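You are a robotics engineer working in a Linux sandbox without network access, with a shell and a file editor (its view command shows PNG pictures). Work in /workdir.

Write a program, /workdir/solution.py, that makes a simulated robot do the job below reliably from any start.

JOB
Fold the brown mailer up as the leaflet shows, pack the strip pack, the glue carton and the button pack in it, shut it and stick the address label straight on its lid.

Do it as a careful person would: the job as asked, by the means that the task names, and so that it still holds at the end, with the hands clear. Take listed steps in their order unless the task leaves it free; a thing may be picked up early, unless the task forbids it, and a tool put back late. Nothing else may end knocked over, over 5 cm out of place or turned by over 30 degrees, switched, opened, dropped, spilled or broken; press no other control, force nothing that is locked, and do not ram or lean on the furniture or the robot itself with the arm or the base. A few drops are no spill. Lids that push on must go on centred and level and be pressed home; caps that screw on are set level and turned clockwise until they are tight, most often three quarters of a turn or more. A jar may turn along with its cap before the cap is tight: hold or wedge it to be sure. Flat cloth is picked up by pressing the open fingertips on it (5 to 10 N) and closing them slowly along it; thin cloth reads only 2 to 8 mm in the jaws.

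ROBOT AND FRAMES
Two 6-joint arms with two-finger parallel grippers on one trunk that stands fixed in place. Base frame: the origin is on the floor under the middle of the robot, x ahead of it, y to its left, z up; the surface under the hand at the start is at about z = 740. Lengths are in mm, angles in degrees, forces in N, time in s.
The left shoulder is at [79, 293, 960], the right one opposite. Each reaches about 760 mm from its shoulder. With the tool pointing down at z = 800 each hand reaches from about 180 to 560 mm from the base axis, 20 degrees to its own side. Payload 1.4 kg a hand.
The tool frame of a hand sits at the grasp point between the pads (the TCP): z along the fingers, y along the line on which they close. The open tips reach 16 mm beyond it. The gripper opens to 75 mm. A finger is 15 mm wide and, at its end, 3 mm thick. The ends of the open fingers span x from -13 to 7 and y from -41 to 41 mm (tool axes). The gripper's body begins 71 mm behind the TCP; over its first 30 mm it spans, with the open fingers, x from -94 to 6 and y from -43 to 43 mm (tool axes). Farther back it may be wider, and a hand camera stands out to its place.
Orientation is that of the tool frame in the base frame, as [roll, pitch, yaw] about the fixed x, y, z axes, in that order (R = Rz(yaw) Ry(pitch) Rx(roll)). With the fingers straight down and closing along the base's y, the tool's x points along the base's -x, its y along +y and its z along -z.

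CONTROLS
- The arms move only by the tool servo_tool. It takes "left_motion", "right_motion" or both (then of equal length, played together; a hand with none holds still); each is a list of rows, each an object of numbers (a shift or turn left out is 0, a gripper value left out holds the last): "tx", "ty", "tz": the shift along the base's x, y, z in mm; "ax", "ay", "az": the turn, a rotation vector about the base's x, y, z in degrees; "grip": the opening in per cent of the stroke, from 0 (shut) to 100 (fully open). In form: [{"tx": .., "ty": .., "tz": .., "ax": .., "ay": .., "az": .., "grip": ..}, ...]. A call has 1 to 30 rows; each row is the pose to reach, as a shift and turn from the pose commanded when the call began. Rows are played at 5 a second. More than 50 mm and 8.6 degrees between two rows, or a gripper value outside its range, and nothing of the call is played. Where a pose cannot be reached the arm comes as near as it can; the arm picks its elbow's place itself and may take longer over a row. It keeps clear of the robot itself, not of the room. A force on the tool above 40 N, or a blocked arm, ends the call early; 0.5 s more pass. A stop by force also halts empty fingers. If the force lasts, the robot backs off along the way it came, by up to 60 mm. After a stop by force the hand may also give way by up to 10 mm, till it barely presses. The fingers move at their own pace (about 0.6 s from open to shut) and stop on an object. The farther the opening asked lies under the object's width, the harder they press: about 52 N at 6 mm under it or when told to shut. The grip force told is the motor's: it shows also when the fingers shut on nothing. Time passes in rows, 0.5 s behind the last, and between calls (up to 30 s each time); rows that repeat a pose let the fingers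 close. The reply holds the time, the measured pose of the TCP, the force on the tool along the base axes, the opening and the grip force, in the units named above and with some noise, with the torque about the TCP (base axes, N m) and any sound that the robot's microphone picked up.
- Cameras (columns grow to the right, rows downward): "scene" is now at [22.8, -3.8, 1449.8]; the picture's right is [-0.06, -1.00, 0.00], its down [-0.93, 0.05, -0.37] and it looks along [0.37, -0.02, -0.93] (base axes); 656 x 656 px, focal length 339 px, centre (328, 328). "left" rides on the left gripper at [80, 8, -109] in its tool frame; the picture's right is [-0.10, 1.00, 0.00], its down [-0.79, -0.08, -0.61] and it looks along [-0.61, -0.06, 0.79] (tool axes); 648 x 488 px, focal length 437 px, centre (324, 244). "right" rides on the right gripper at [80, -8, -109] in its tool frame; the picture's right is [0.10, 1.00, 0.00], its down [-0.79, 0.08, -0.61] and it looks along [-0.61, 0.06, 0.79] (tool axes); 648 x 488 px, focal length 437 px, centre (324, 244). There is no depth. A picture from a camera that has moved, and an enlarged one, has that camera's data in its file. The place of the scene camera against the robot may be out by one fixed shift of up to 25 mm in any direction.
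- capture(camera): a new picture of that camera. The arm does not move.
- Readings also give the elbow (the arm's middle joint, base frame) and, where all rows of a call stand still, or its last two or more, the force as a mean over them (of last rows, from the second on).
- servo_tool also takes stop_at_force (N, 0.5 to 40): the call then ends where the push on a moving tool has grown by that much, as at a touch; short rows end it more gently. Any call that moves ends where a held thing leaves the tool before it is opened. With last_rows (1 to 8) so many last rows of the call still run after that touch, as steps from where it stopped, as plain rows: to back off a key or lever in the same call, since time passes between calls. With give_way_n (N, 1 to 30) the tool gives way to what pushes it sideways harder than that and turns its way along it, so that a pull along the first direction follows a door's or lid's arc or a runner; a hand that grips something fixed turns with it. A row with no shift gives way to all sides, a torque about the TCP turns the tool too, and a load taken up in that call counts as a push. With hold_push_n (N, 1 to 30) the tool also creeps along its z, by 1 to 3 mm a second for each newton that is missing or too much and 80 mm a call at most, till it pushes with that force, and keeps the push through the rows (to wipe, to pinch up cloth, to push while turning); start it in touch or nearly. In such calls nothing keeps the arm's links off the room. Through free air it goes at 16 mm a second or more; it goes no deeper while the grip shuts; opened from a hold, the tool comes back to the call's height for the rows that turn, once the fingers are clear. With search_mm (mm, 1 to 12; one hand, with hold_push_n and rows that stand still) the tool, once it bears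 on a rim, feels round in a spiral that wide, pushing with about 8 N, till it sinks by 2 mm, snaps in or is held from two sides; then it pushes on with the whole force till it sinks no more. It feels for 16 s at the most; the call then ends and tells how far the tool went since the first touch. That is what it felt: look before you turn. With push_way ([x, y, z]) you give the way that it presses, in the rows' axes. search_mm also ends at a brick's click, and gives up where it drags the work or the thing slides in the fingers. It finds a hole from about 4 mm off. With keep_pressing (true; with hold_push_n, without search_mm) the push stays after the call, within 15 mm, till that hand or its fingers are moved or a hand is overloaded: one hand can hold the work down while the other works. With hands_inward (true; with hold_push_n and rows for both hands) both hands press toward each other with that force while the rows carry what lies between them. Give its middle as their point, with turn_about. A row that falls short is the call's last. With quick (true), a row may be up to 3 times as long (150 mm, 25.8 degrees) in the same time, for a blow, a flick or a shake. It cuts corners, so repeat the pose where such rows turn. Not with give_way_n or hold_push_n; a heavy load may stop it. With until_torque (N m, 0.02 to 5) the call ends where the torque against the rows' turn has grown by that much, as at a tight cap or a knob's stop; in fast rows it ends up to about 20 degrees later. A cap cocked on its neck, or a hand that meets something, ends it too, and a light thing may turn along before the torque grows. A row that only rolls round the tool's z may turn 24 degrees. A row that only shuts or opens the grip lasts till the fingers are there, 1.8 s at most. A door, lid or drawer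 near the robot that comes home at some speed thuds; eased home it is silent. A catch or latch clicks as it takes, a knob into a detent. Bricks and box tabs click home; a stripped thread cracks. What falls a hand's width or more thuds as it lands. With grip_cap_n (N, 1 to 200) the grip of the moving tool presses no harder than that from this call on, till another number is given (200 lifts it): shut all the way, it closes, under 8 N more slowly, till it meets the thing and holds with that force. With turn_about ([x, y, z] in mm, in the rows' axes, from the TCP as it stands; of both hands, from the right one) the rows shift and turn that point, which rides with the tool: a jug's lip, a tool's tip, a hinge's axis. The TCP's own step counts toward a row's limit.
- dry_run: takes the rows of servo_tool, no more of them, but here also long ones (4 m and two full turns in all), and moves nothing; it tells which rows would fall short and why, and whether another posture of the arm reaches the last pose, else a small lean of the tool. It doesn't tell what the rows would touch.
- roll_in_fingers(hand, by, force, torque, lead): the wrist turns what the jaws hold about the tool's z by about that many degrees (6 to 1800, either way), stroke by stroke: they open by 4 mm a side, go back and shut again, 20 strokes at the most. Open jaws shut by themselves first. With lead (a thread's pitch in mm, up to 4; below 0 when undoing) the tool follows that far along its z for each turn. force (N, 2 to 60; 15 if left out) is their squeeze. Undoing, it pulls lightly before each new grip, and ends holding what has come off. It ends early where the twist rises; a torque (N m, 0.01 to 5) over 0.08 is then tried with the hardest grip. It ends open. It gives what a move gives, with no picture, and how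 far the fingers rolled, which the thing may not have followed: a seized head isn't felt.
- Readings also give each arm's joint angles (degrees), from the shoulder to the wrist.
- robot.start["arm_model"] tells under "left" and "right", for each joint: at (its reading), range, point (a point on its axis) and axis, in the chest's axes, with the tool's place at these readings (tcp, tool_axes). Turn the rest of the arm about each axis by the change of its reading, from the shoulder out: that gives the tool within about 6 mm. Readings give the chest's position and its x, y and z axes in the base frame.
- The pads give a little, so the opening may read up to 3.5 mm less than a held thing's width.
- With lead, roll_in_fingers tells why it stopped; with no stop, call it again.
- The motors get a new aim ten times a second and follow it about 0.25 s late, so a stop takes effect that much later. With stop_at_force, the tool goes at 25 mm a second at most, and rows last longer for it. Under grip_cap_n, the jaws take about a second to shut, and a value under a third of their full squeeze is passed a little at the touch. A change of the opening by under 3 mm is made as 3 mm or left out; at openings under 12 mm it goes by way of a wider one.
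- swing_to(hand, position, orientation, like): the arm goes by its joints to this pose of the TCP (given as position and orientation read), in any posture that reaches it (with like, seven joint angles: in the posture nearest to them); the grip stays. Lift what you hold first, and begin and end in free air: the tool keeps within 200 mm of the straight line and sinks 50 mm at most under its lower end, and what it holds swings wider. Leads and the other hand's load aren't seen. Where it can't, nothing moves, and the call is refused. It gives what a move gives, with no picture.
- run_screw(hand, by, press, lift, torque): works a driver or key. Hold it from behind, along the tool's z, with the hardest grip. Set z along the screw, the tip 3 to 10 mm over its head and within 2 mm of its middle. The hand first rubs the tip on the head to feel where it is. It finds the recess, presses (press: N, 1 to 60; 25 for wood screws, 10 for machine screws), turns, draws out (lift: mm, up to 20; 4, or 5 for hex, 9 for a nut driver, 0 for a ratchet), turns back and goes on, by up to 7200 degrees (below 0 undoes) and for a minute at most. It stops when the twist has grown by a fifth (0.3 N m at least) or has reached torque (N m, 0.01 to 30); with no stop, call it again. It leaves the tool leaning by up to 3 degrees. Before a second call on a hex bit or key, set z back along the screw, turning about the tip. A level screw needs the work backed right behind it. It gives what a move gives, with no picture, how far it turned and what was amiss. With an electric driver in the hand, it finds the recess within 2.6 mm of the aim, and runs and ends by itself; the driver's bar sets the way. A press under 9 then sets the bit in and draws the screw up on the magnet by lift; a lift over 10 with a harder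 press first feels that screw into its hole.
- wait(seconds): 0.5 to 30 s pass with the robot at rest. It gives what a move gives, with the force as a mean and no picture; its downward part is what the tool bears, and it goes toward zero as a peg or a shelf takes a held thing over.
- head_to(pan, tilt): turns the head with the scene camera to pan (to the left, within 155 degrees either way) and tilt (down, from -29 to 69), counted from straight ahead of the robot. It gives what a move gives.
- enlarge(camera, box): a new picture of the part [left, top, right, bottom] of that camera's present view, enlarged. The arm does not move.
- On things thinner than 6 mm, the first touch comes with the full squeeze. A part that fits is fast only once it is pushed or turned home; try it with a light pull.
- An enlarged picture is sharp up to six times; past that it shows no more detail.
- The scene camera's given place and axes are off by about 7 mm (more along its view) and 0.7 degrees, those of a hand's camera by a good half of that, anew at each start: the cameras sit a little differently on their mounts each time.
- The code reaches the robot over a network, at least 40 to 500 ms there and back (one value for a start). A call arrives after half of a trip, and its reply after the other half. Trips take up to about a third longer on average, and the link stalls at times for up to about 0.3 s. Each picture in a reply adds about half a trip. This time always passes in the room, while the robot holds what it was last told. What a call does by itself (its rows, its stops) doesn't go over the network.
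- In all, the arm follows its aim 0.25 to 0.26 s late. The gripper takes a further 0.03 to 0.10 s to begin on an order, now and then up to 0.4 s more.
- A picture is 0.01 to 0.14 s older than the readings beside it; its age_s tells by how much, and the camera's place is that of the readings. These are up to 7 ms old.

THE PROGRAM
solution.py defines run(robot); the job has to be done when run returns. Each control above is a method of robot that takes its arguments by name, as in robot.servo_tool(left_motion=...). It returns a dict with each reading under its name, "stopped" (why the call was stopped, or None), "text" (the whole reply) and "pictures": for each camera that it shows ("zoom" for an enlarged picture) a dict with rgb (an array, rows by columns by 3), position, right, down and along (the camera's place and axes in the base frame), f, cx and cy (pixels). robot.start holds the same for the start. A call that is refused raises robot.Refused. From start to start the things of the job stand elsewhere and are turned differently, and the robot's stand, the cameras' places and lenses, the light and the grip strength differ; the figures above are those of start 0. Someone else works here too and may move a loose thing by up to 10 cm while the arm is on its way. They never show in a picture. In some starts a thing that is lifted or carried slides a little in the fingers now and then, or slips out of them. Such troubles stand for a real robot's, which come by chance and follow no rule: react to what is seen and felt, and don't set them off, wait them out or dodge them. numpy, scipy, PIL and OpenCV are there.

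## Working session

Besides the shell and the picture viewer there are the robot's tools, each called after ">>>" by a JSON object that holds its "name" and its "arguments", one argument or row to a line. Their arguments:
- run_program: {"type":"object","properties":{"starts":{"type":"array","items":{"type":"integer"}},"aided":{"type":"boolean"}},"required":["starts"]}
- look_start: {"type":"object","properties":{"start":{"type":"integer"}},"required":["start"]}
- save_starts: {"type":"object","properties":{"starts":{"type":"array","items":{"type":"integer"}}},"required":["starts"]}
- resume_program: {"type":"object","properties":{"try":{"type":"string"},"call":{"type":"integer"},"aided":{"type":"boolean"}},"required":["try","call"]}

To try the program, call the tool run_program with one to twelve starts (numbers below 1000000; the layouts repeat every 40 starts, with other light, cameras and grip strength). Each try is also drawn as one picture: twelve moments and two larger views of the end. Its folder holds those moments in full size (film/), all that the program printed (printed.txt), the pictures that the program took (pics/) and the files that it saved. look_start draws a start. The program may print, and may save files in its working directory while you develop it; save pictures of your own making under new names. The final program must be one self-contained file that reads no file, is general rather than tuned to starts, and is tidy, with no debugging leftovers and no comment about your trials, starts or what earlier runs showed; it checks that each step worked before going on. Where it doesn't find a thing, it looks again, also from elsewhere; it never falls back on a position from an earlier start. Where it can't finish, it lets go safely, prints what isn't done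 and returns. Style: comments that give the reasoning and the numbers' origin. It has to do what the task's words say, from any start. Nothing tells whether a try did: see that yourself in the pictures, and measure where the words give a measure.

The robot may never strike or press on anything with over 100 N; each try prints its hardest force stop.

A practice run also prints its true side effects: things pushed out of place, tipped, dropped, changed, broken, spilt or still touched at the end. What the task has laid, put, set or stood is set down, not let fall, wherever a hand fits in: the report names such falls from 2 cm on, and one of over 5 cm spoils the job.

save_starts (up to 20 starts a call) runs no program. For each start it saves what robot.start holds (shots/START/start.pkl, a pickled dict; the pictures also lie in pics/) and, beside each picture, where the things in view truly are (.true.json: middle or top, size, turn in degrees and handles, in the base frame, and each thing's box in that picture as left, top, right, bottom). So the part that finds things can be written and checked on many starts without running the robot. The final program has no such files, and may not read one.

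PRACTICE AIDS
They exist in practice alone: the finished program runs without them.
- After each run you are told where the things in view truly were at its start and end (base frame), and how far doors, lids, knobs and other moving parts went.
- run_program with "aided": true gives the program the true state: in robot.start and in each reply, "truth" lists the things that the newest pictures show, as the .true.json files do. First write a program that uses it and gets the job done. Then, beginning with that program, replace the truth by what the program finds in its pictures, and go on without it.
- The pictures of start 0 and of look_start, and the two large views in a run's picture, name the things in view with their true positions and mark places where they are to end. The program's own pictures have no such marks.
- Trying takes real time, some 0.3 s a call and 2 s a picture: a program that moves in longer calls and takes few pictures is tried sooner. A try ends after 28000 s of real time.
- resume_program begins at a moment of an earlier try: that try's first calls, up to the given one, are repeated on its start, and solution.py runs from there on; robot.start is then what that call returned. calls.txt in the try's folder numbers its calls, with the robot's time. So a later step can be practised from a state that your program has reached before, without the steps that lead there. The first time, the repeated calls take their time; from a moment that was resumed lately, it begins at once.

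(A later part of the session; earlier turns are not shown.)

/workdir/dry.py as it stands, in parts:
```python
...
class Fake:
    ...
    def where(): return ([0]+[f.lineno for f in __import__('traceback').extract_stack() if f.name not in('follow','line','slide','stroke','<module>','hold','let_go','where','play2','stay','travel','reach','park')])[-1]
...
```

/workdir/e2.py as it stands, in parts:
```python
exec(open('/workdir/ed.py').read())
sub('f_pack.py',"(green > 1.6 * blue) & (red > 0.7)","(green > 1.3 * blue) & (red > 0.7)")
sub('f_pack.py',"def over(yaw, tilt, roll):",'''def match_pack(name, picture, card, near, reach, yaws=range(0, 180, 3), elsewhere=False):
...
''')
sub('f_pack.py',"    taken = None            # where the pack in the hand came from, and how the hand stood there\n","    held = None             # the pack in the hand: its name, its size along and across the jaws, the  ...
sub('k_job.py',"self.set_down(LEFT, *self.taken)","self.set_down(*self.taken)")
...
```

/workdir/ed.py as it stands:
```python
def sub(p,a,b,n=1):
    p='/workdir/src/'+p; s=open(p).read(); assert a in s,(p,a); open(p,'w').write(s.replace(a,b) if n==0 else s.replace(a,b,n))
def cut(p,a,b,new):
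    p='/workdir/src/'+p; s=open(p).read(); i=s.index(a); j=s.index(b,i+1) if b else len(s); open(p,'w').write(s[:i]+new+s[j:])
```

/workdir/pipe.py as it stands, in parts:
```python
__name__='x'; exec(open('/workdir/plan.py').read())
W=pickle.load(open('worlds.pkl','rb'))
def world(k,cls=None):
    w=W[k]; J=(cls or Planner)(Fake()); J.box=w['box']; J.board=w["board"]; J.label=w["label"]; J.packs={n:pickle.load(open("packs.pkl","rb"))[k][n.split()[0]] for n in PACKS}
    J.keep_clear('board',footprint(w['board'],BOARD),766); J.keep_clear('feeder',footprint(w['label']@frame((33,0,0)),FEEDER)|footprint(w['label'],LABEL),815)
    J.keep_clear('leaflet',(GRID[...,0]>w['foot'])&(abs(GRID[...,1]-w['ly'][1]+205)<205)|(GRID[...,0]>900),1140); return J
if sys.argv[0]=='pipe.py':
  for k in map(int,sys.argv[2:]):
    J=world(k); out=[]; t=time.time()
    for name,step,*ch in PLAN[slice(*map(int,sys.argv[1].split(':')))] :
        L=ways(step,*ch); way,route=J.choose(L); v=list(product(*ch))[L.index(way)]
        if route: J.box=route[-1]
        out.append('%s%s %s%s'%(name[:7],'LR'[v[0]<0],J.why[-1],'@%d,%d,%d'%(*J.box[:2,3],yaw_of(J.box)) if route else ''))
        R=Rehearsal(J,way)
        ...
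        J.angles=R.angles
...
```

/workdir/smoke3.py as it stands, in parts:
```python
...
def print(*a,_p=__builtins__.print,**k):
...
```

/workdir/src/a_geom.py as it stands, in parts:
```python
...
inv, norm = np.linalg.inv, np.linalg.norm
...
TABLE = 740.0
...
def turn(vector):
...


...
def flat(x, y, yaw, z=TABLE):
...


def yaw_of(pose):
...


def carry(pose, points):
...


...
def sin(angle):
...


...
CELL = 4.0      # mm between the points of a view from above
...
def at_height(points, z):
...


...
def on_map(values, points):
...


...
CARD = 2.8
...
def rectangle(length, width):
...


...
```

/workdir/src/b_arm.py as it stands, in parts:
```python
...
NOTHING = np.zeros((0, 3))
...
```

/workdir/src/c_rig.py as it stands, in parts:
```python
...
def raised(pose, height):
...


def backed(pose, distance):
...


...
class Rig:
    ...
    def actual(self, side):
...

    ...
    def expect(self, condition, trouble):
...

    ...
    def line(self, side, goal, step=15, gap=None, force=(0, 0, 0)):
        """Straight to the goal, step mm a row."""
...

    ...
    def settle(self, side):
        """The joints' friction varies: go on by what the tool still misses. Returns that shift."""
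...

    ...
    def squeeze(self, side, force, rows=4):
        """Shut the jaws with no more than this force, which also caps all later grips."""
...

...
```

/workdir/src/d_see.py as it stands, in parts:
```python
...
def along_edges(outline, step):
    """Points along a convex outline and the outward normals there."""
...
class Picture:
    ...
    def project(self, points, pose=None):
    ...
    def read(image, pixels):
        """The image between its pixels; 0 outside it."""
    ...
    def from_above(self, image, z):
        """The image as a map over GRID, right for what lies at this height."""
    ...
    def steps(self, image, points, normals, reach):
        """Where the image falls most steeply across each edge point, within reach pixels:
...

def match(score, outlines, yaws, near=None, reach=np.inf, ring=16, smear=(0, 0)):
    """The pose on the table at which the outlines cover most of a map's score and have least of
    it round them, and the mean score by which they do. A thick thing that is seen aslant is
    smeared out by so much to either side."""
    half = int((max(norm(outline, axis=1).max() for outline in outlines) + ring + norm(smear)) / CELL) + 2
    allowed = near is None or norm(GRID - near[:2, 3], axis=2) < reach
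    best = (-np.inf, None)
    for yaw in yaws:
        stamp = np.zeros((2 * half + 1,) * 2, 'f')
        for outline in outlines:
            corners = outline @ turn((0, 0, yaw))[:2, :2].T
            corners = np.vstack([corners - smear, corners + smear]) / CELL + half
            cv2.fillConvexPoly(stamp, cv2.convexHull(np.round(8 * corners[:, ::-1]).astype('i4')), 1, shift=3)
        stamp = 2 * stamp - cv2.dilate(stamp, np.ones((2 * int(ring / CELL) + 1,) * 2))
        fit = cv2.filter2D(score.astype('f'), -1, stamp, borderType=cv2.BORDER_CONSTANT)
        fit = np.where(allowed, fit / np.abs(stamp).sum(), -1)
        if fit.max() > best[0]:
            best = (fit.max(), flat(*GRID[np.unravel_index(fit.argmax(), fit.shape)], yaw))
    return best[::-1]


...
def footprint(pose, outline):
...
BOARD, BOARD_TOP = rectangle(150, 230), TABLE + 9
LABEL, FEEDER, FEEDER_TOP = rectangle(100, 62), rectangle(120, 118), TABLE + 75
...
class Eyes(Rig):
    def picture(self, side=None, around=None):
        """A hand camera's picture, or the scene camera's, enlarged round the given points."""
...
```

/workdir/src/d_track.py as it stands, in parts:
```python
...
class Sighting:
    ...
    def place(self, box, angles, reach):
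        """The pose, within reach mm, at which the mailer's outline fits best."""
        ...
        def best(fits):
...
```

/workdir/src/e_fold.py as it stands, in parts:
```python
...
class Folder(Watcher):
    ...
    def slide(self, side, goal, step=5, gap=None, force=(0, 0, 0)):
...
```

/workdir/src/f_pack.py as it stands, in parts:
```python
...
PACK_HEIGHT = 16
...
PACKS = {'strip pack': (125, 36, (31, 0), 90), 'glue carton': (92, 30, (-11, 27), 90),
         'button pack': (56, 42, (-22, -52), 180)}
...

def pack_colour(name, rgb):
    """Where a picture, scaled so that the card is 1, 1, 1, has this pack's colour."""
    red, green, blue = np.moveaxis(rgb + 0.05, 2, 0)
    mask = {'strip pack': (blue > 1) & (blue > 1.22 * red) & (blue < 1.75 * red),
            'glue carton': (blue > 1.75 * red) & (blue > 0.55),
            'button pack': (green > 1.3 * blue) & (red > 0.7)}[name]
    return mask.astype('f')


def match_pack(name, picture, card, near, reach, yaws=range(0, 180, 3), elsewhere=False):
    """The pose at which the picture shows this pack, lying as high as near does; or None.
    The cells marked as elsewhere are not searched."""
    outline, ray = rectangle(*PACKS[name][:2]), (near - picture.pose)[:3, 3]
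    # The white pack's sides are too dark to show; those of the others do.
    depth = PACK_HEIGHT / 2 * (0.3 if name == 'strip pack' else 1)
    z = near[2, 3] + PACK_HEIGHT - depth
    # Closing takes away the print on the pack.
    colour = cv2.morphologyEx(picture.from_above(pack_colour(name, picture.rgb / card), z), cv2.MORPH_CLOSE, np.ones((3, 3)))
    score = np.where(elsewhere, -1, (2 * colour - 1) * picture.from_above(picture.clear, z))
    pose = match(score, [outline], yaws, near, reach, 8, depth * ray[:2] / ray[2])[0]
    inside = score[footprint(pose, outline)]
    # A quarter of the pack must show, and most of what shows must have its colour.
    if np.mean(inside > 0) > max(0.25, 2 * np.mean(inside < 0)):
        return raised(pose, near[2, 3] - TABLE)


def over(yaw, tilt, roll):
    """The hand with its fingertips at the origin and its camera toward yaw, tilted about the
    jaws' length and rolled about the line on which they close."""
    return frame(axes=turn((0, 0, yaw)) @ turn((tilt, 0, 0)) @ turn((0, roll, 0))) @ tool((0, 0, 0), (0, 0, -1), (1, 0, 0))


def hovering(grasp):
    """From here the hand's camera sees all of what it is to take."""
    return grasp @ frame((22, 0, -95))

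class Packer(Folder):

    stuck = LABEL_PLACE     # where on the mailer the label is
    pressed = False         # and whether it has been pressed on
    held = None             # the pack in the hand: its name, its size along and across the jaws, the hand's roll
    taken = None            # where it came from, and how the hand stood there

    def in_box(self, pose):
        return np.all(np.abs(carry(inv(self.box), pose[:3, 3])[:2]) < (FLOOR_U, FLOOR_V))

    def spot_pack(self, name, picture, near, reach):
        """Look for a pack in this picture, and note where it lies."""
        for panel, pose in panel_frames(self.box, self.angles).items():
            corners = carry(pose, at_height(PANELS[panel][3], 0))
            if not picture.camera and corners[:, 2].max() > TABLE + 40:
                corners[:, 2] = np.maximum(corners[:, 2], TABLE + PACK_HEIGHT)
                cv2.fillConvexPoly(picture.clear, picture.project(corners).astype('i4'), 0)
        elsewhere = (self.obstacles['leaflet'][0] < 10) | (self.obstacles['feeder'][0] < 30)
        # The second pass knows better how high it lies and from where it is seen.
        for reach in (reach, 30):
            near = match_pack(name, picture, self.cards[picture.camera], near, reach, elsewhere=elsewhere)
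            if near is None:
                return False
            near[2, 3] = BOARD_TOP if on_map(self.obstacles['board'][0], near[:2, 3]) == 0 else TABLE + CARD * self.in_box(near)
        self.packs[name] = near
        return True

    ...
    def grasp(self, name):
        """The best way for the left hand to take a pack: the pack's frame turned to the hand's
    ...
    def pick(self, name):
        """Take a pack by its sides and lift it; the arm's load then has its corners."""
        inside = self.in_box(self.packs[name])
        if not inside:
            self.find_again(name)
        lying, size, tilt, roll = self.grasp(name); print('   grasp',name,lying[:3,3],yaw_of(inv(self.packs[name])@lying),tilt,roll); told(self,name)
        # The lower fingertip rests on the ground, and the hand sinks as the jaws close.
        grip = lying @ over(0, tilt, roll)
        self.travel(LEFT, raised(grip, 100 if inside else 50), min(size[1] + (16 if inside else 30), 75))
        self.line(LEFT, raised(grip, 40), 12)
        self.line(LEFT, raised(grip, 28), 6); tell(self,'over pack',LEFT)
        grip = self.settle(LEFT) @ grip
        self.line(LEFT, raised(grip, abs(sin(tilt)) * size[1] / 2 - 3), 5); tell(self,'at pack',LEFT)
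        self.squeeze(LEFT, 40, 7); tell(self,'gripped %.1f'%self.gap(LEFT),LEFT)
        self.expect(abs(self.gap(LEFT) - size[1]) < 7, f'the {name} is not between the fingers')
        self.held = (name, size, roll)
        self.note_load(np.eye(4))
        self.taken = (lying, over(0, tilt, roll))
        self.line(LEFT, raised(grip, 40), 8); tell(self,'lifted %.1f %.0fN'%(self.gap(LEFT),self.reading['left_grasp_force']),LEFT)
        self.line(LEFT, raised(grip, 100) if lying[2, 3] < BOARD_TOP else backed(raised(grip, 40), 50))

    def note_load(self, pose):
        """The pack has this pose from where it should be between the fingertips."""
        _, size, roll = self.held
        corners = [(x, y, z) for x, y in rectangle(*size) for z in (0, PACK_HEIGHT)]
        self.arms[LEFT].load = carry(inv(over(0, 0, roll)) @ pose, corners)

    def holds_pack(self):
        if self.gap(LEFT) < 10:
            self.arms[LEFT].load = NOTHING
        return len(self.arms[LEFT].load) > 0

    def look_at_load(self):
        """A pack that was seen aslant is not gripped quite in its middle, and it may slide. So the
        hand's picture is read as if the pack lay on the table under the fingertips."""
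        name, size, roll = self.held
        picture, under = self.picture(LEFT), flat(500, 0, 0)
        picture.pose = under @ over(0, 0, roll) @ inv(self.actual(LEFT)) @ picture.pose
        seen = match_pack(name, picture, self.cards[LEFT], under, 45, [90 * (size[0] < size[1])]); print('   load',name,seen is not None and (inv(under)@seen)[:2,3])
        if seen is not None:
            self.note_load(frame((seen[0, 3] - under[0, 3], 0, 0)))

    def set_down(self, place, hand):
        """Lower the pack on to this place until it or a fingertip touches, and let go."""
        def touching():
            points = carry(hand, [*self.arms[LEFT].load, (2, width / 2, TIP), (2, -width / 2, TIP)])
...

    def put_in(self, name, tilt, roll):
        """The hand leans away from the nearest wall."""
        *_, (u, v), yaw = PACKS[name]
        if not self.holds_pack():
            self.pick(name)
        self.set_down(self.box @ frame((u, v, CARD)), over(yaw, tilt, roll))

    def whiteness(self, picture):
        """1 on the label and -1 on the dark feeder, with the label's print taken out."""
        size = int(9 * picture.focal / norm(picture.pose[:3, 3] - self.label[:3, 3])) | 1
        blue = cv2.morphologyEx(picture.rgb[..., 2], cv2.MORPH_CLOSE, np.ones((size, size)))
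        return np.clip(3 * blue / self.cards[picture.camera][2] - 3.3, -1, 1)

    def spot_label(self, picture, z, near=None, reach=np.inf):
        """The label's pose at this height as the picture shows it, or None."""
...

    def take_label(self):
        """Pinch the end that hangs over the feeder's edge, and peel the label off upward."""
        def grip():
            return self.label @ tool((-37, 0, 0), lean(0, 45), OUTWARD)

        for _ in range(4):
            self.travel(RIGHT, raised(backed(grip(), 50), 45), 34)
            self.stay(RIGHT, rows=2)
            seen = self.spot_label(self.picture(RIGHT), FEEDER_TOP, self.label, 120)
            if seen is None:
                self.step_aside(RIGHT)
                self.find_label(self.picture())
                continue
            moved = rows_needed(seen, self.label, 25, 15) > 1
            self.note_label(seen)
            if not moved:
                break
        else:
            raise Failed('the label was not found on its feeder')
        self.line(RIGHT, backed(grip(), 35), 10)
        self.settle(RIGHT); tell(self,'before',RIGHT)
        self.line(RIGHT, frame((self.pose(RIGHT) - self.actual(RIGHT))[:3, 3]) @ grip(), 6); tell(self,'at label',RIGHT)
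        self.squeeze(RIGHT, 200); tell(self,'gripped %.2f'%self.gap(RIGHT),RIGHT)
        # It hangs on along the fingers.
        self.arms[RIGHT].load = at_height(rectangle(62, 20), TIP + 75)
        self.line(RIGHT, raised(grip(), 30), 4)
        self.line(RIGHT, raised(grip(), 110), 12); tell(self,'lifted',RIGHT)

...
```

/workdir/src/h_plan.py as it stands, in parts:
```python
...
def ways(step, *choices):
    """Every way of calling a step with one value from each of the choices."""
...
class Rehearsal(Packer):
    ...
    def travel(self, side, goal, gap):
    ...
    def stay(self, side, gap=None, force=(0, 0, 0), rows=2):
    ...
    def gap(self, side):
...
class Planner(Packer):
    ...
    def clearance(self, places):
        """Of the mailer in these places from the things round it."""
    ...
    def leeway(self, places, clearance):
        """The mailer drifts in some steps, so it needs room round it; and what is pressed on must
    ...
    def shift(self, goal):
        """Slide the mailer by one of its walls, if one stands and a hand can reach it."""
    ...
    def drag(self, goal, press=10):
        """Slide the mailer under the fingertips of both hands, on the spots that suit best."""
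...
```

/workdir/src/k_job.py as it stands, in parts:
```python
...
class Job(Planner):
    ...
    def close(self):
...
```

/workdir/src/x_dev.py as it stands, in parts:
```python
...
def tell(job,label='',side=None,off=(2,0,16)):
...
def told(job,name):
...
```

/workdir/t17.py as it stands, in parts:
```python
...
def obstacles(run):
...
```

```bash
cd /workdir; cat > e1.py <<'E'
exec(open('/workdir/ed.py').read())
cut('f_pack.py','def pack_colour(name, rgb):','def over(yaw',
'''def pack_colour(name, rgb):
    """Where a picture, scaled so that the card is 1, 1, 1, has the colour of this pack's top.
    Its sides are half as bright."""
    red, green, blue = np.moveaxis(rgb + 0.05, 2, 0)
    mask = {'strip pack': (blue > 1) & (blue > 1.22 * red) & (blue < 1.75 * red),
            'glue carton': (blue > 1.75 * red) & (blue > 0.85),
            'button pack': (green > 1.3 * blue) & (red > 0.75)}[name]
    return mask.astype('f')


def unprinted(picture, image, place):
    """The image without dark print, up to 9 mm wide at this place."""
    size = int(9 * picture.focal / norm((picture.pose - place)[:3, 3])) | 1
    return cv2.morphologyEx(image, cv2.MORPH_CLOSE, np.ones((size, size)))


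def fit_outline(picture, image, outline, start, rising=False):
    """Move a level outline on to the edges of a bright patch. A near camera can tell by the
    patch's size whether it must rise, too."""
    def moved(change):
        return start @ flat(*change[:3], rising * change[3])

    def misses(change):
        off = picture.project(carry(moved(change), points)) - pixels
        return np.r_[np.sum(off * across, 1)[steep > 0.3], change / 5]

    points, normals = (at_height(part, 0) for part in along_edges(outline, 3))
    pose, scale = start, picture.focal / norm((picture.pose - start)[:3, 3])
    for reach in (6, 3):
        pixels, across, steep = picture.steps(image, carry(pose, points), normals @ pose[:3, :3].T, int(reach * scale) + 2)
        pose = moved(least_squares(misses, np.zeros(4), loss='cauchy').x)
    return pose


''')
cut('f_pack.py','        elsewhere = (self.obstacles','        self.packs[name] = near',
'''        outline = rectangle(*PACKS[name][:2])
        colour = unprinted(picture, pack_colour(name, picture.rgb / self.cards[picture.camera]), near)
        colour = cv2.GaussianBlur(2 * colour - 1, (0, 0), 1)
        elsewhere = (self.obstacles['leaflet'][0] < 10) | (self.obstacles['feeder'][0] < 30)
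        # The second pass knows better how high it lies.
        for reach in (reach, 30):
            z = near[2, 3] + PACK_HEIGHT
            score = np.where(elsewhere, -1, picture.from_above(colour, z) * picture.from_above(picture.clear, z))
            near = match(score, [outline], range(0, 180, 3), near, reach, 8)[0]
            inside = score[footprint(near, outline)]
            # A quarter of the pack must show, and most of what shows must have its colour.
            if np.mean(inside > 0) < max(0.25, 2 * np.mean(inside < 0)):
                return False
            near[2, 3] = BOARD_TOP if on_map(self.obstacles['board'][0], near[:2, 3]) == 0 else TABLE + CARD * self.in_box(near)
        if picture.camera:
            near[:2] = fit_outline(picture, colour, outline, raised(near, PACK_HEIGHT), rising=True)[:2]
''')
cut('f_pack.py','        lying, size, tilt, roll = self.grasp(name); print','    def put_in(',
'''        lying, size, tilt, roll = self.grasp(name); print('   grasp',name,lying[:3,3],yaw_of(inv(self.packs[name])@lying),tilt,roll); told(self,name)
        grip = lying @ over(0, tilt, roll)
        self.travel(LEFT, raised(grip, 100 if inside else 50), min(size[1] + (16 if inside else 32), 75))
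        self.line(LEFT, raised(grip, 40), 12)
        self.line(LEFT, raised(grip, 30), 6); tell(self,'over pack',LEFT)
        grip = self.settle(LEFT) @ grip
        # The lower fingertip rests on the ground, and a light push sinks the hand as the jaws close.
        self.line(LEFT, raised(grip, abs(sin(tilt)) * size[1] / 2 - 3), 5); tell(self,'at pack',LEFT)
        self.stay(LEFT, force=(0, 0, -2.5), rows=1)
        self.squeeze(LEFT, 40, 7); tell(self,'gripped %.1f'%self.gap(LEFT),LEFT)
        self.expect(abs(self.gap(LEFT) - size[1]) < 7, f'the {name} is not between the fingers')
        corners = [(x, y, z) for x, y in rectangle(*size) for z in (0, PACK_HEIGHT)]
        self.arms[LEFT].load = carry(inv(over(0, 0, roll)), corners)
        self.taken = (lying, over(0, tilt, roll))
        self.line(LEFT, raised(grip, 40), 8); tell(self,'lifted %.1f %.0fN'%(self.gap(LEFT),self.reading['left_grasp_force']),LEFT)
        self.line(LEFT, raised(grip, 100) if lying[2, 3] < BOARD_TOP else backed(raised(grip, 40), 50))

    def holds_pack(self):
        if self.gap(LEFT) < 10:
            self.arms[LEFT].load = NOTHING
        return len(self.arms[LEFT].load) > 0

    def set_down(self, place, hand):
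        """Lower the pack on to this place until a fingertip touches, and let go. If one of its ends
        touches first, it swivels between the pads."""
        width = self.gap(LEFT)
        pose = raised(place @ hand, abs(hand[2, 1]) * width / 2)
        hanging = max(0, -carry(hand, self.arms[LEFT].load)[:, 2].min())
        self.travel(LEFT, raised(pose, 90 + hanging), 0); tell(self,'above %.1f'%self.gap(LEFT),LEFT)
        self.expect(self.holds_pack(), 'the pack has slipped out of the fingers')
        self.line(LEFT, raised(pose, 35 + hanging), 12)
        self.line(LEFT, raised(pose, 22 + hanging), 6); tell(self,'low %.1f'%self.gap(LEFT),LEFT)
        pose = self.settle(LEFT) @ pose
        self.line(LEFT, raised(pose, -3), 6)
        self.stay(LEFT, force=(0, 0, -3)); tell(self,'down %.1f'%self.gap(LEFT),LEFT)
        self.expect(self.actual(LEFT)[2, 3] < pose[2, 3] + 25, 'the pack has caught on something')
        self.arms[LEFT].load = NOTHING
        self.stay(LEFT, gap=width + 9, rows=3)
        self.line(LEFT, raised(pose, 95), 12); tell(self,'off',LEFT)

''')
cut('f_pack.py','    def whiteness(','    def take_label(',
'''    def spot_label(self, picture, z, near, reach):
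        """The label's pose at this height as the picture shows it, or None."""
        blue = unprinted(picture, picture.rgb[..., 2], self.label) / self.cards[picture.camera][2]
        white = np.clip(3 * blue - 3.3, -1, 1)
        score = picture.from_above(white, z) * picture.from_above(picture.clear, z)
        pose, fit = match(score, [LABEL], range(-90, 90, 4), near, reach, 8)
        return fit_outline(picture, white, LABEL, raised(pose, z - TABLE)) if fit > 0.5 else None

''')
sub('f_pack.py',"    held = None             # the pack in the hand: its name, its size along and across the jaws, the hand's roll\n    taken = None            # where it came from, and how the hand stood there","    taken = None            # where the pack in the hand came from, and how the hand stood there")
sub('d_see.py',"ring=16, smear=(0, 0)):","ring=16):")
sub('d_see.py',''' by which they do. A thick thing that is seen aslant is
    smeared out by so much to either side."""''',''' by which they do."""''')
sub('d_see.py'," + ring + norm(smear)) / CELL"," + ring) / CELL")
sub('d_see.py','''            corners = outline @ turn((0, 0, yaw))[:2, :2].T
            corners = np.vstack([corners - smear, corners + smear]) / CELL + half
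            cv2.fillConvexPoly(stamp, cv2.convexHull(np.round(8 * corners[:, ::-1]).astype('i4')), 1, shift=3)
''','''            corners = outline @ turn((0, 0, yaw))[:2, :2].T / CELL + half
            cv2.fillConvexPoly(stamp, np.round(8 * corners[:, ::-1]).astype('i4'), 1, shift=3)
''')
E
python3 e1.py; grep -n "smear\|whiteness\|self.held\|match_pack" src/*.py; grep -n "def flat" -A4 src/a_geom.py; cat src/h_plan.py
```

```text
41:def flat(x, y, yaw, z=TABLE):
42-    return frame((x, y, z), turn((0, 0, yaw)))
43-
44-
45-def yaw_of(pose):


# ---------------------------------------------------------------- choosing where a step is done

def ways(step, *choices):
    """Every way of calling a step with one value from each of the choices."""
    return [partial(lambda values, rig: step(rig, *values), values) for values in product(*choices)]


class Rehearsal(Packer):
    """Goes through a step without the robot and notes, in the mailer's frame, where the hands go."""

    def __init__(self, rig, step):
        self.robot, self.reading = None, rig.reading
        self.arms = {side: copy(arm) for side, arm in rig.arms.items()}
        self.box, self.angles = np.eye(4), dict(rig.angles)
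        self.locked, self.stuck = rig.locked, rig.stuck
        self.hands = {}     # side: (pose, gap, force)
        self.notes = []     # (side, hands, angles)
        step(self)

    def pose(self, side):
        return self.hands[side][0]

    actual = pose

    def follow(self, side, poses, gap=None, force=(0, 0, 0)):
        gaps, forces = np.broadcast_to(gap, len(poses)), np.broadcast_to(force, (len(poses), 3))
        for pose, width, push in zip(poses, gaps, forces):
            self.hands[side] = (pose, self.hands[side][1] if width is None else width, push)
            # Poses near to one that is noted add nothing, unless a stroke ends there.
            near = (15, 4) if pose is poses[-1] else (30, 10)
            if all(rows_needed(pose, hands[side][0], *near) > 1 or norm(push - hands[side][2]) > 6
                   or hands.get(-side) is not self.hands.get(-side) for s, hands, _ in self.notes if s == side):
                self.notes.append((side, dict(self.hands), dict(self.angles)))

    def travel(self, side, goal, gap):
        self.follow(side, [goal], gap)

    def stay(self, side, gap=None, force=(0, 0, 0), rows=2):
        self.follow(side, [self.pose(side)] * rows, gap, force)

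    def park(self, *sides):
        for side in sides:
            self.hands.pop(side, None)

    def skip(self, *_, **__):
        pass

    squeeze = pause = look = expect = pick = look_at_load = take_label = skip

    def gap(self, side):
        return self.hands[side][1] if side in self.hands else 36


class Planner(Packer):

    def margins(self, note, places):
        """For each place of the mailer, the millimetres to spare at this moment of a rehearsal."""
        side, hands, angles = note
        margins, true, ordered = {}, {}, {}
        for s, (pose, gap, force) in hands.items():
            arm = self.arms[s]
            q, miss = arm.solve(places @ pose)
            wound = q + arm.wind(q, places[:, :3, :3] @ force)
            true[s], ordered[s] = arm.balls(q, gap), arm.balls(wound, gap, as_read=True)
            if s == side:
                beyond = np.minimum(wound - arm.limits[0], arm.limits[1] - wound).min(1)
                margins['joints'] = np.minimum(arm.slack(q, miss), 3 * beyond + 12)
        centres, radii = true[side]
        margins.update({name: gap - 10 for name, gap in self.surroundings(centres, radii).items()})
        wrist = (centres[:, -12:] - places[:, None, :3, 3]) @ places[:, :3, :3]
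        margins['wrist'] = from_mailer(wrist, radii[-12:], angles)
        margins['refusal'] = from_refusal(*ordered[side])
        if len(hands) == 2:
            margins['arm'] = between(*true.values()) - 10
            margins['commanded arm'] = between(*ordered.values()) - 28
        return margins

    def spare(self, notes, places, least=-10):
        """The least margin of a whole rehearsal at each place; hopeless places drop out early."""
        spare = np.full(len(places), np.inf)
        for k in np.random.default_rng(0).permutation(len(notes)):
            alive = np.flatnonzero(spare > least)
            if len(alive):
                worst = np.min(list(self.margins(notes[k], places[alive]).values()), 0)
                spare[alive] = np.minimum(spare[alive], worst)
        return spare

    def clearance(self, places):
        """Of the mailer in these places from the things round it."""
        angles = self.angles if self.angles.get('back', 0) > 29 else {}
        points = np.vstack([carry(pose, at_height(along_edges(PANELS[name][3], 20)[0], 0))
                            for name, pose in panel_frames(np.eye(4), angles).items()])
        points = points @ places[:, :3, :3].transpose(0, 2, 1) + places[:, None, :3, 3]
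        return np.min([np.hypot(on_map(distances, points), np.maximum(points[..., 2] - top, 0)).min(1)
                       for distances, top in self.obstacles.values()], 0)

    def leeway(self, places, clearance):
        """The mailer drifts in some steps, so it needs room round it; and what is pressed on must
        lie on the table, with a fingertip's room before the flat front wall."""
        front = (-154 if self.angles.get('front', 0) < 9 else -90, 0, 0, 1)
        return np.minimum(clearance - 18, (places @ front)[:, 0] - self.table_edge + 10)

    def within_reach(self):
        """A grid of places round the mailer's, their clearance, and in how many steps over the grid
        the mailer can be slid there without touching anything."""
        x, y = self.box[:2, 3]
        turns = np.arange(-130, 131, 4) - 2
        turns = turns[(np.abs(yaw_of(self.box) + turns) < 36) | (turns * (yaw_of(self.box) + turns) <= 0)]
        xs, ys = (np.arange(-n, n + 1) * step for n, step in ((15, 10), (22, 15)))
        xs, ys = xs[np.abs(x + xs - 385) < 105], ys[np.abs(y + ys) < 270]
        xs, ys = np.union1d(xs, 0), np.union1d(ys, 0)
        places = np.array([[[flat(0, 0, yaw_of(self.box) + a)]] for a in turns]) + np.array(
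            [[frame((x + dx, y + dy, 0)) - np.eye(4) for dy in ys] for dx in xs])
        clear = np.array([self.clearance(layer.reshape(-1, 4, 4)) for layer in places]).reshape(places.shape[:3])
        reached = (turns == 0)[:, None, None] & (xs == 0)[:, None] & (ys == 0)
        free = clear >= min(10, clear[reached][0])
        steps = np.where(reached, 0, np.inf)
        for count in range(1, 60):
            reached = binary_dilation(reached, np.ones((3, 3, 3))) & free
            steps[reached & np.isinf(steps)] = count
        return places, clear, steps

    def choose(self, ways):
        """The way of doing a step and the mailer's place for it: (way, places to pass through)."""
        rehearsals = [Rehearsal(self, way).notes for way in ways]
        here = [self.spare(notes, self.box[None], -np.inf)[0] for notes in rehearsals]
        best = (min(max(here), self.leeway(self.box[None], self.clearance(self.box[None]))[0]) + 8, ways[np.argmax(here)], None); self.why=(int(best[0]-8),)
        if best[0] < 11:
            places, clear, steps = self.within_reach()
            sparse = np.zeros(steps.shape, bool)
            sparse[::2, ::2, ::2] = True
            cells = np.argwhere(sparse & np.isfinite(steps) & (np.abs(places[..., 1, 0]) < sin(34)))
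            index = tuple(cells.T)
            # Short ways are better, and so is the middle, where most steps can be done.
            cost = (0.2 * steps[index] + norm(places[index][:, :2, 3] - (400, 0), axis=1) / 40
                    + 10 * np.abs(places[index][:, 1, 0]))
            for way, notes in zip(ways, rehearsals):
                spare = np.minimum(self.spare(notes, places[index], max(best[0], -10)), self.leeway(places[index], clear[index]))
                score = np.minimum(spare, 18 + spare / 10) - cost + cost.min()
                if score.max() > best[0]:
                    best = (score.max(), way, cells[score.argmax()]); self.why=(int(max(here)),int(spare[score.argmax()]))
        route = []
        cell = best[2]
        while cell is not None and steps[tuple(cell)] > 0:
            route.insert(0, places[tuple(cell)])
            near = np.argwhere(steps == steps[tuple(cell)] - 1)
            near = near[np.abs(near - cell).max(1) == 1]
            cell = near[np.argmax(np.minimum(clear[tuple(near.T)], 30) - norm(near - np.argwhere(steps == 0), axis=1))]
        return best[1], route

    def bring(self, ways):
        """Choose the way of doing a step, and slide the mailer to where that can be done."""
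        way, route = self.choose(ways)
        if any(len(arm.load) for arm in self.arms.values()):
            return way
        notes = Rehearsal(self, way).notes
        enough, arrived = self.spare(notes, route[-1][None], -np.inf)[0] - 6 if route else None, 0
        for _ in range(8 if route else 0):
            # Straight legs of 110 mm and 30 degrees at most, as far along the route as is free.
            least = min(10, *self.clearance(np.array([self.box, *route]))) - 3
            for k, goal in enumerate(route[1:]):
                leg = np.array([blend(self.box, goal, share) for share in np.linspace(0, 1, 8)])
                if rows_needed(self.box, goal, 110, 30) > 1 or self.clearance(leg).min() < least:
                    route = route[k:]
                    break
            else:
                route = route[-1:]
            self.shift(route[0]) or self.drag(route[0])
            self.park(*SIDES)
            self.look(); print('   leg',np.r_[route[0][:2,3],yaw_of(route[0])],np.r_[self.box[:2,3],yaw_of(self.box)])
            spare = min(self.spare(notes, self.box[None], -np.inf)[0], self.leeway(self.box[None], self.clearance(self.box[None]))[0] + 6)
            # The nearer the place is, the less is asked of it: short slides hardly move the card.
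            arrived += len(route) == 1
            if spare > min(enough, 14 - 5 * arrived) or len(route) == 1 and rows_needed(self.box, route[0], 7, 2) == 1:
                break
        return way

    def shift(self, goal):
        """Slide the mailer by one of its walls, if one stands and a hand can reach it."""
        free = [s for s in self.locked if self.angles.get(('wing', s), 0) < 20]
        grips = ways(Folder.take_front, SIDES, [*FRONT_GRIPS, (30, 0)]) + ways(Folder.take_wall, free, [(22, -5), (35, -15)])
        if self.angles.get('front', 0) < 55 or self.angles.get('lid', 0) > 30:
            return False
        spare = [self.spare(Rehearsal(self, grip).notes, np.array([self.box, goal]), -np.inf).min() for grip in grips]
        if max(spare) < -3:
            return False
        take = grips[np.argmax(spare)]
        take(self)
        side = take.args[0][0]; print('   shift',take.args[0],int(max(spare)))
        grip, self.box = inv(self.box) @ self.pose(side), goal
        self.line(side, goal @ grip, 12)
        self.settle(side)
        self.leave_wall(side)
        return True

    def drag(self, goal, press=10):
        """Slide the mailer under the fingertips of both hands, on the spots that suit best."""
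        # The card follows the fingers only after some 8 mm, and then by nine tenths of their way.
        far = norm((goal - self.box)[:2, 3]) + 2.2 * abs(yaw_of(inv(self.box) @ goal))
        shares = span(0, 1.1 + 8 / (far + 2), 8 / (far + 2))
        self.angles['tilt'] = 0
        way = [blend(self.box, goal, share) for share in shares]
        shut = self.angles.get('lid', 0) > 84
        level = [(pose, PANELS[name][3]) for name, pose in panel_frames(np.eye(4), self.angles).items()
                 if abs(pose[2, 2]) > cos(6)]

        def on_card(place, point):
            around = carry(inv(place), point) + at_height(rectangle(24, 24), 0)
            return np.min([slab_distance(*panel, CARD, around) for panel in level], 0).max() < 5

        def fingertip(side, place, spot):
            point = carry(place, spot[:3]) * (1, side, 1)
            return mirrored(side, tool(point, lean(spot[3], ramp(point[0], (380, 10), (620, 40))), (-0.3, 1, 0)))

        # u, v, height and the hand's sideways lean
        spots = (product((-30, 30), (62, 82), [LID_TOP], (8, 23, 38)) if shut else
                 product((-100, -30, 0, 105, 205), (60, 150, 220), [CARD], [5]))
        spots = [np.multiply(spot, (1, s, 1, 1)) for spot in spots for s in SIDES]
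        spots = np.array([spot for spot in spots
                          if on_card(self.box, carry(self.box, spot[:3])) and on_card(goal, carry(way[-1], spot[:3]))
                          and min(carry(place, spot[:3])[0] for place in (self.box, goal)) > self.table_edge + 15])
        self.expect(len(spots), 'the mailer has no level part to slide it by')
        worth, balls = {}, {}
        for side, arm in self.arms.items():
            worth[side] = np.full(len(spots), 25.0)
            for place, fingers in ((self.box, self.box), (goal, way[-1])):
                poses = np.array([fingertip(side, fingers, spot) for spot in spots])
                notes = [(side, {side: (inv(place) @ pose, 0, np.array([0, 0, -press]))}, self.angles) for pose in poses]
                centres, radii = balls[side, place is goal] = arm.balls(arm.solve(poses)[0], 0)
                # All of the hand but its fingertips must be clear of the mailer as well.
                worth[side] = np.min([worth[side], [self.spare([note], place[None], -np.inf)[0] for note in notes],
                                      from_mailer(carry(inv(place), centres[:, radii > 5]), radii[radii > 5], self.angles) - 3], 0)
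        pairs = np.array(list(product(range(len(spots)), repeat=2)))
        apart = np.min([between(*((balls[side, end][0][picks], balls[side, end][1]) for side, picks in zip(SIDES, pairs.T)))
                        for end in (False, True)], 0)
        # Spots far apart steer the turn best.
        score = (np.min([worth[LEFT][pairs[:, 0]], worth[RIGHT][pairs[:, 1]], apart - 45], 0)
                 + np.minimum(norm(spots[pairs[:, 0], :2] - spots[pairs[:, 1], :2], axis=1), 300) / 30)
        self.expect(score.max() > 0, 'the hands cannot reach the mailer to slide it')
        paths = [[fingertip(side, place, spot) for place in way]
                 for side, spot in zip(SIDES, spots[pairs[score.argmax()]])]; print('   spots',spots[pairs[score.argmax()]].ravel(),int(score.max()))
        for side, path in zip(SIDES, paths):
            self.travel(side, raised(path[0], 45), 0)
            self.line(side, path[0], 8)
            self.stay(side, force=(0, 0, -press))
        # The table's friction is about 0.45. A hand that lags presses harder and would soon jam.
        postures = np.array([self.arms[side].solve(path[1:])[0] for side, path in zip(SIDES, paths)])
        headings, pulls = np.array([unit((path[-1] - path[0])[:3, 3]) for path in paths]), np.full(2, 0.45 * press)
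        for part in chunks(len(way) - 1, 4):
            self.play(SIDES, postures[:, part], force=(pulls[:, None] * headings - (0, 0, press))[:, None])
            for k, (side, heading) in enumerate(zip(SIDES, headings)):
                lag = ((self.pose(side) - self.actual(side)) @ (0, 0, TIP, 1))[:3] @ heading
                pulls[k] = np.clip(pulls[k] + 0.8 * lag / self.arms[side].give(heading), 2, 0.8 * press); tell(self,'pull %.1f lag %.0f'%(pulls[k],lag))
        self.box = goal
        self.play(SIDES, [self.arms[side].solve([raised(path[-1], z) for z in (0, 10, 20, 35)])[0]
                          for side, path in zip(SIDES, paths)])
```

```bash
cd /workdir; cat > e2.py <<'E'
exec(open('/workdir/ed.py').read())
sub('h_plan.py',"pick = look_at_load = take_label","pick = take_label")
sub('h_plan.py',"class Planner(Packer):\n\n","class Planner(Packer):\n\n    jammed = False      # whether the last attempt to slide the mailer has failed\n\n")
sub('h_plan.py',"""        best = (min(max(here), self.leeway(self.box[None], self.clearance(self.box[None]))[0]) + 8, ways[np.argmax(here)], None); self.why=(int(best[0]-8),)
""","""        # To stay where it is, it may have less to spare; all the more so if it would not slide.
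        staying = max(here) + 16 if self.jammed else min(max(here), self.leeway(self.box[None], self.clearance(self.box[None]))[0]) + 8
        best, self.jammed = (staying, ways[np.argmax(here)], None), False; self.why=(int(best[0]-8),)
""")
sub('h_plan.py',"""            self.shift(route[0]) or self.drag(route[0])
""","""            self.jammed = True
            self.shift(route[0]) or self.drag(route[0])
            self.jammed = False
""")
E
python3 e2.py; sh mk.sh f1; cat src/x_dev.py; cat rp.py lk.py smoke3.py
```

```text
# ================= development hooks (not part of the final program)
import pickle, os, re
JOB=[None]; WALL0=time.time(); WALL=4500
np.set_printoptions(precision=1,suppress=True,linewidth=200)
TN={'front wall':'front','back wall':'back','lid':'lid','tuck flap':'tuck'}
for _s,_n in ((1,'left'),(-1,'right')):
    for _a,_b in (('front ear','front ear'),('back ear','back ear'),('lid wing','wing'),('outer wall','outer'),('wall top','top'),('inner wall','inner')): TN[_n+' '+_a]=(_b,_s)
def short(k): return k if isinstance(k,str) else 'LR'[k[1]<0]+''.join(w[:1 if ' ' in k[0] else 3] for w in k[0].split())
def truth_state(truth):
    d={t['name'].replace('brown mailer','').strip():t for t in truth or []}; ang={TN[k]:t['now'] for k,t in d.items() if k in TN}
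    A=[];B=[]
    if '' in d: A.append((0,0)); B.append(d['']['centre'][:2])
    for k,t in d.items():
        if k in TN and PANELS[TN[k]][0]=='floor': A.append(PANELS[TN[k]][1]); B.append(t['pivot'][:2])
    if len(A)<2: return None,ang,d
    A=np.array(A,float)@[1,1j]; B=np.array(B,float)@[1,1j]; r=np.sum((B-B.mean())*np.conj(A-A.mean())); r/=abs(r); c=B.mean()-r*A.mean()
    return flat(c.real,c.imag,np.degrees(np.angle(r))),ang,d
def tell(job,label='',side=None,off=(2,0,16)):
    if type(job.robot).__name__ in('Fake','NoneType'): return
    M,ang,d=truth_state(job.reading.get('truth')); last=job.__dict__.setdefault('told',{}); s=''
    if side: s=str(job.box[:3,:3].T@(carry(job.actual(side),off)-carry(job.pose(side),off)))
    if job.holder: s+=' F%.0f'%norm(job.reading[job.arms[job.holder[0]].name+'_force'])
    if M is not None:
        p=np.r_[M[:2,3],yaw_of(M),d.get('',{}).get('tilt',0)]
        if np.abs(p-last.get('p',1e3)).max()>1: s+=' box'+str(p); last['p']=p
    for k,a in ang.items():
        if abs(a-last.get(k,0))>1.5: s+=' %s=%.0f'%(short(k),a); last[k]=a
    TELL.append('%.0f %s %s'%(job.reading['t'],label,s))
STATES={}; BIG={}
def keep(job):
    JOB[0]=job
    if 't' in job.reading:
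        st={k:v for k,v in job.__dict__.items() if k not in('robot','reading','overview','obstacles') and not callable(v)}
        big=(job.__dict__.get('overview'),dict(job.obstacles)); key=(id(big[0]),*[id(v) for v in big[1].values()]); BIG.setdefault(key,big)
        STATES[job.reading['t']]=(pickle.dumps(st),BIG[key])
def _play(self,*a,_p=Rig.play,**k):
    "play" in self.__dict__ or keep(self)
    try: return _p(self,*a,**k)
    finally:
        "play" in self.__dict__ or keep(self)
Rig.play=_play
def _send(self,goals,_s=Rig.send,**k):
    od={s:sum(a.ordered) for s,a in self.arms.items()}
    if time.time()-WALL0>WALL and type(self.robot).__name__!='Fake': raise RuntimeError('wall time')
    try: return _s(self,goals,**k)
    finally:
        note_truth(self)
        if 'left_force' in self.reading: self.devi=[(od[s]-a.joints(self.reading)).round().astype(int).tolist() for s,a in self.arms.items()]+[np.round(self.reading[a.name+'_force']).astype(int).tolist() for a in self.arms.values()]
        for l in self.reading.get('text','').split('\n'):
            if re.search('sound|heard|click|thud|left the tool|short by|stopped|Stopped',l): TELL.append('  !! %s %s'%(self.reading['t'],l[:330 if 'short by' in l else 110]))
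Rig.send=_send
def back(robot,run,t=None,cls=None):
    import glob
    S=pickle.load(open(glob.glob('/workdir/runs/%s*/states.pkl'%run)[0],'rb')); t=robot.start['t'] if type(robot).__name__!='Fake' else t or max(S)
    k=max(x for x in S if x<t+.6); assert t-k<2.5 or type(robot).__name__=="Fake",(k,t)
    cls=cls or Job; job=cls.__new__(cls); job.__dict__.update(pickle.loads(S[k][0])); job.overview,job.obstacles=S[k][1][0],dict(S[k][1][1]); job.robot=robot; job.reading=robot.start; [setattr(a,'ordered',(a.ordered,0)) for a in job.arms.values() if not isinstance(a.ordered,tuple)]; [setattr(a,'side',s) for s,a in job.arms.items()]; job.told={}; JOB[0]=job; return job
import sys as _sys
for _c in [v for v in list(globals().values()) if isinstance(v,type) and v.__module__==__name__]:
    _c.__module__='sol'
_m=type(_sys)('sol'); _m.__dict__.update(globals()); _sys.modules['sol']=_m
def run(robot):
    import traceback
    try: trial(robot)
    except Exception as e:
        print('FAILED',repr(e),[f.lineno for f in traceback.extract_tb(e.__traceback__)][1:])
        if 'stopped' in repr(e): print(JOB[0].reading['stopped'],[l for l in JOB[0].reading['text'].split('\n') if not re.match(r'(left|right)_(pos|ori|ft|el|gr|fin)|chest|head|t:',l)])
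    if JOB[0]: keep(JOB[0])
    pickle.dump(STATES,open('states.pkl','wb')); open('tell.txt','w').write('\n'.join(TELL)); print('cpu %.0f mem %d'%(time.process_time(),__import__('resource').getrusage(0).ru_maxrss/1024))
def thing(job,name):
    for t in job.reading.get('truth') or []:
        if t['name']==name: return t
def told(job,name):
    t=thing(job,name); print('   ',name,t and (t['centre'],t['size'],t['yaw'],t.get('tilt'),t.get('foot_top_z')))
def zoom(job,point,half=45):
    if type(job.robot).__name__ in('Fake','NoneType'): return
    p=job.__dict__.get('scene') or job.robot.capture(camera='scene')['pictures']['scene']; job.scene={k:v for k,v in p.items() if k!='rgb'}
    c=np.array([p['right'],p['down'],p['along']])@(np.array(point)-p['position']); u,v=c[:2]/c[2]*p['f']+[p['cx'],p['cy']]
    job.reading=dict(job.reading,truth=job.robot.enlarge(camera='scene',box=[int(u-half),int(v-half),int(u+half),int(v+half)]).get('truth'))
LOOKS=[]; TELL=[]
def note_truth(job):
    M,ang,d=truth_state(job.reading.get('truth')); T=job.__dict__.setdefault('true',dict(M=None,angles={},when={}))
    T['angles'].update(ang); T['when'].update({k:job.reading['t'] for k in ang})
    if M is None and '' in d:
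        N=flat(*d['']['centre'][:2],d['']['yaw']+90)
        if T['M'] is None or rows_needed(T['M'],N,2.5,1.2)>1: M=N
    if M is not None: T['M']=M; T['tilt']=d.get('',{}).get('tilt',0)
def dev_trouble(job): print('   ',job.reading['t'],(job.reading.get('stopped') or '')[:75],job.__dict__.get('devi'),[l[:150] for l in job.reading.get('text','').split('\n') if 'short' in l][:1])
def _print(*a,_p=print,**k):
    TELL.append(' '.join(map(str,a))); str(a[0]).startswith(('   ','==')) or _p(*a,**k)
print=_print
def checked_look(job,*creases,_l=Watcher.look):
    if type(job.robot).__name__ in('Fake','NoneType'): return
    got=[]; rb=job.robot; pics=[]; before=(job.box,dict(job.angles)); seen=job.seen
    class R:
        def enlarge(s,**k): got.append(rb.enlarge(**k)); return got[-1]
    def picture(**k): pics.append(Eyes.picture(job,**k)); return pics[-1]
    job.robot=R(); job.picture=picture
    try: _l(job,*creases)
    finally:
        job.robot=rb; del job.picture; shot=got[-1]['pictures']['zoom']; p=pics[-1]
        job.reading=dict(job.reading,truth=got[-1].get('truth')); note_truth(job); M,ang=job.true['M'],job.true['angles']; s=''
        if M is not None:
            if not hasattr(job,'offset'): job.offset=job.box@inv(M)
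            d=inv(job.offset@M)@job.box
            if rows_needed(np.eye(4),d,4,1.5)>1: s+=' OFF'+str(np.r_[d[:2,3],yaw_of(d)])
            s+=''.join(' %s:%.0f/%.0f'%(short(k),job.angles[k],a) for k,a in ang.items() if abs(a-job.angles[k])>8 and job.reading['t']-job.true['when'][k]<1 and k[0] not in('top','inner'))
        with open('looks.pks','ab') as f: pickle.dump(dict(t=job.reading['t'],creases=creases,before=before,seen=seen,locked=job.locked,box=job.box,angles=dict(job.angles),true=job.true,pose=p.pose,clear=cv2.imencode('.png',(255*p.clear).astype('u1'))[1],
            shot=dict(shot,rgb=cv2.imencode('.jpg',shot['rgb'],[1,97])[1]),card=job.cards[None]),f)
    print('   %.0f'%job.reading['t'],np.r_[job.box[:2,3],yaw_of(job.box)].round(),' '.join('%s=%.0f'%(short(k),a) for k,a in job.angles.items() if abs(a-seen.get(k,0))>4 or k in creases),s,'mis%s'%np.round(1000*np.array(job.misfit)) if max(job.misfit)>.01 else '')
Watcher.look=checked_look
__name__='x'; import sys; exec(open('/workdir/pipe.py').read())
def at(run,t):
    J=back(Fake(),run,t); J.actual=J.pose; J.gap=lambda s:3; J.look=lambda *a:None; return J
exec(open('/workdir/rp.py').read())
import glob
def looks(run):
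    if os.path.exists('runs/%s/looks.pks'%run):
        L=[]; f=open('runs/%s/looks.pks'%run,'rb')
        while f.peek(): L.append(pickle.load(f))
    else: L=pickle.load(open('runs/%s/looks.pkl'%run,'rb'))
    for l in L:
        l['shot']['rgb']=cv2.imdecode(l['shot']['rgb'],-1); l['clear']=cv2.imdecode(l['clear'],-1).astype('f')/255
    return L
def pic(l):
    p=Picture(l['shot']); p.pose=l['pose']; p.clear=l['clear']; return p
def overlay(l,box=None,angles=None,size=440,lines=True):
    p=pic(l); im=l['shot']['rgb'].copy()
    if lines:
      for n,F in panel_frames(l['box'] if box is None else box,l['angles'] if angles is None else angles).items():
        cv2.polylines(im,[((p.project(carry(F,at_height(PANELS[n][3],1.4)))-.5)*8).astype('i4')],True,(0,255,255),1,cv2.LINE_AA,3)
    k=size/max(im.shape); im=cv2.resize(im,None,fx=k,fy=k,interpolation=cv2.INTER_AREA); o=np.zeros((size,size,3),'u1'); o[:im.shape[0],:im.shape[1]]=im; return o
def sheet(ims,n=3):
    ims=list(ims); ims+=[0*ims[0]]*(-len(ims)%n); cv2.imwrite('v/m.png',np.vstack([np.hstack(ims[k:k+n]) for k in range(0,len(ims),n)])[...,::-1])
# whole job with a fake robot: is every step feasible in these layouts?
__name__='x'; import sys; exec(open('/workdir/pipe.py').read())
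out=[]
def print(*a,_p=__builtins__.print,**k):
    if a[0]=='==': out.append('%s%s'%(a[2].replace('Folding ','')[:9],a[4][-1]) if a[4][-1]<4 else '.')
    elif a[0]=='   leg': out.append('>')
    elif not str(a[0]).startswith('   '): out.append('['+' '.join(map(str,a))+']')
class J2(Job):
    def actual(s,side): return s.pose(side)
    def expect(s,c,t):
        if not c and not re.search('between the fingers|slipped|caught|missed|come down',t): raise Failed(t)
    def gap(s,side): return 30 if len(s.arms[side].load) else 3
    def look(s,*a): pass
    def seat(s,side): Folder.seat(s,side); s.locked=(*s.locked,side)
    def pick(s,name): s.grasp(name); s.done=(*s.done,name); s.arms[1].load=np.array([(x,y,z) for x,y in rectangle(*PACKS[name][:2]) for z in (0,16)])
    done=()
    def packed(s,name): return name in s.done
    def labelled(s): return 'label' in s.done
    def take_label(s): s.done=(*s.done,'label')
Folder_seat=Folder.seat
for k in map(int,sys.argv[1:]):
    J=world(k,J2); J.reading=dict(J.reading); t=time.time(); del out[:]
    J.park(1,-1)
    try: J.fold(); out.append('P'); J.pack(); out.append('C'); J.close(); out.append('L'); J.stick_label()
    except Failed as e: out.append('FAILED %s'%e)
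    __builtins__.print(k,'%.0fs'%(time.time()-t),' '.join(out),flush=True)
```

```bash
cd /workdir; (python3 smoke3.py 12 > v/s12.txt 2>&1 &); grep -a -n "packed\|Packing" runs/104_start64/tell.txt | head; ls runs/104_start64/pics | grep zoom | grep png | tail -32 | tr '\n' ' '; grep -n "enlarge" runs/104_start64/calls.txt | tail -26 | cut -c1-100
```

```text
267:== 1227.2 Packing the strip pack ('strip pack', -21, 17) (32,)
278:   packed strip pack [  2.2  63.1 -54.7  75.1]
280:== 1278.6 Packing the glue carton ('glue carton', -9, 17) (33,)
281:Packing the glue carton: the left arm cannot reach its work
284:== 1300.4 Packing the glue carton ('glue carton', -9, np.int64(30)) (30,)
295:   packed glue carton [-28.7   1.6  -5.2  86.9]
297:== 1351.4 Packing the glue carton ('glue carton', -9, 17) (33,)
308:   packed glue carton [-25.3   5.1 -13.2  79. ]
310:== 1397.7 Packing the button pack ('button pack', 10, np.int64(24)) (36,)
321:   packed button pack [-46.8  10.5 -84.  -17.7]
555_zoom.png 556_zoom.png 578_zoom.png 579_zoom.png 580_zoom.png 588_zoom.png 589_zoom.png 612_zoom.png 613_zoom.png 632_zoom.png 633_zoom.png 634_zoom.png 656_zoom.png 657_zoom.png 670_zoom.png 681_zoom.png 705_zoom.png 730_zoom.png 741_zoom.png 766_zoom.png 787_zoom.png 800_zoom.png 812_zoom.png 842_zoom.png 843_zoom.png 857_zoom.png 858_zoom.png 868_zoom.png 884_zoom.png 885_zoom.png 915_zoom.png 916_zoom.png 538:538 1300.9 s enlarge
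560:560 1351.5 s enlarge
561:561 1351.9 s enlarge
580:580 1397.8 s enlarge
581:581 1398.2 s enlarge
582:582 1401.9 s enlarge
603:603 1448.7 s enlarge
604:604 1449.0 s enlarge
616:616 1479.2 s enlarge
627:627 1502.4 s enlarge
651:651 1554.7 s enlarge
675:675 1601.9 s enlarge
686:686 1629.3 s enlarge
710:710 1679.9 s enlarge
731:731 1730.1 s enlarge
743:743 1766.2 s enlarge
755:755 1789.7 s enlarge
784:784 1841.9 s enlarge
785:785 1843.2 s enlarge
799:799 1869.5 s enlarge
800:800 1869.9 s enlarge
810:810 1889.7 s enlarge
826:826 1928.8 s enlarge
827:827 1929.1 s enlarge
856:856 1970.8 s enlarge
857:857 1971.3 s enlarge
```

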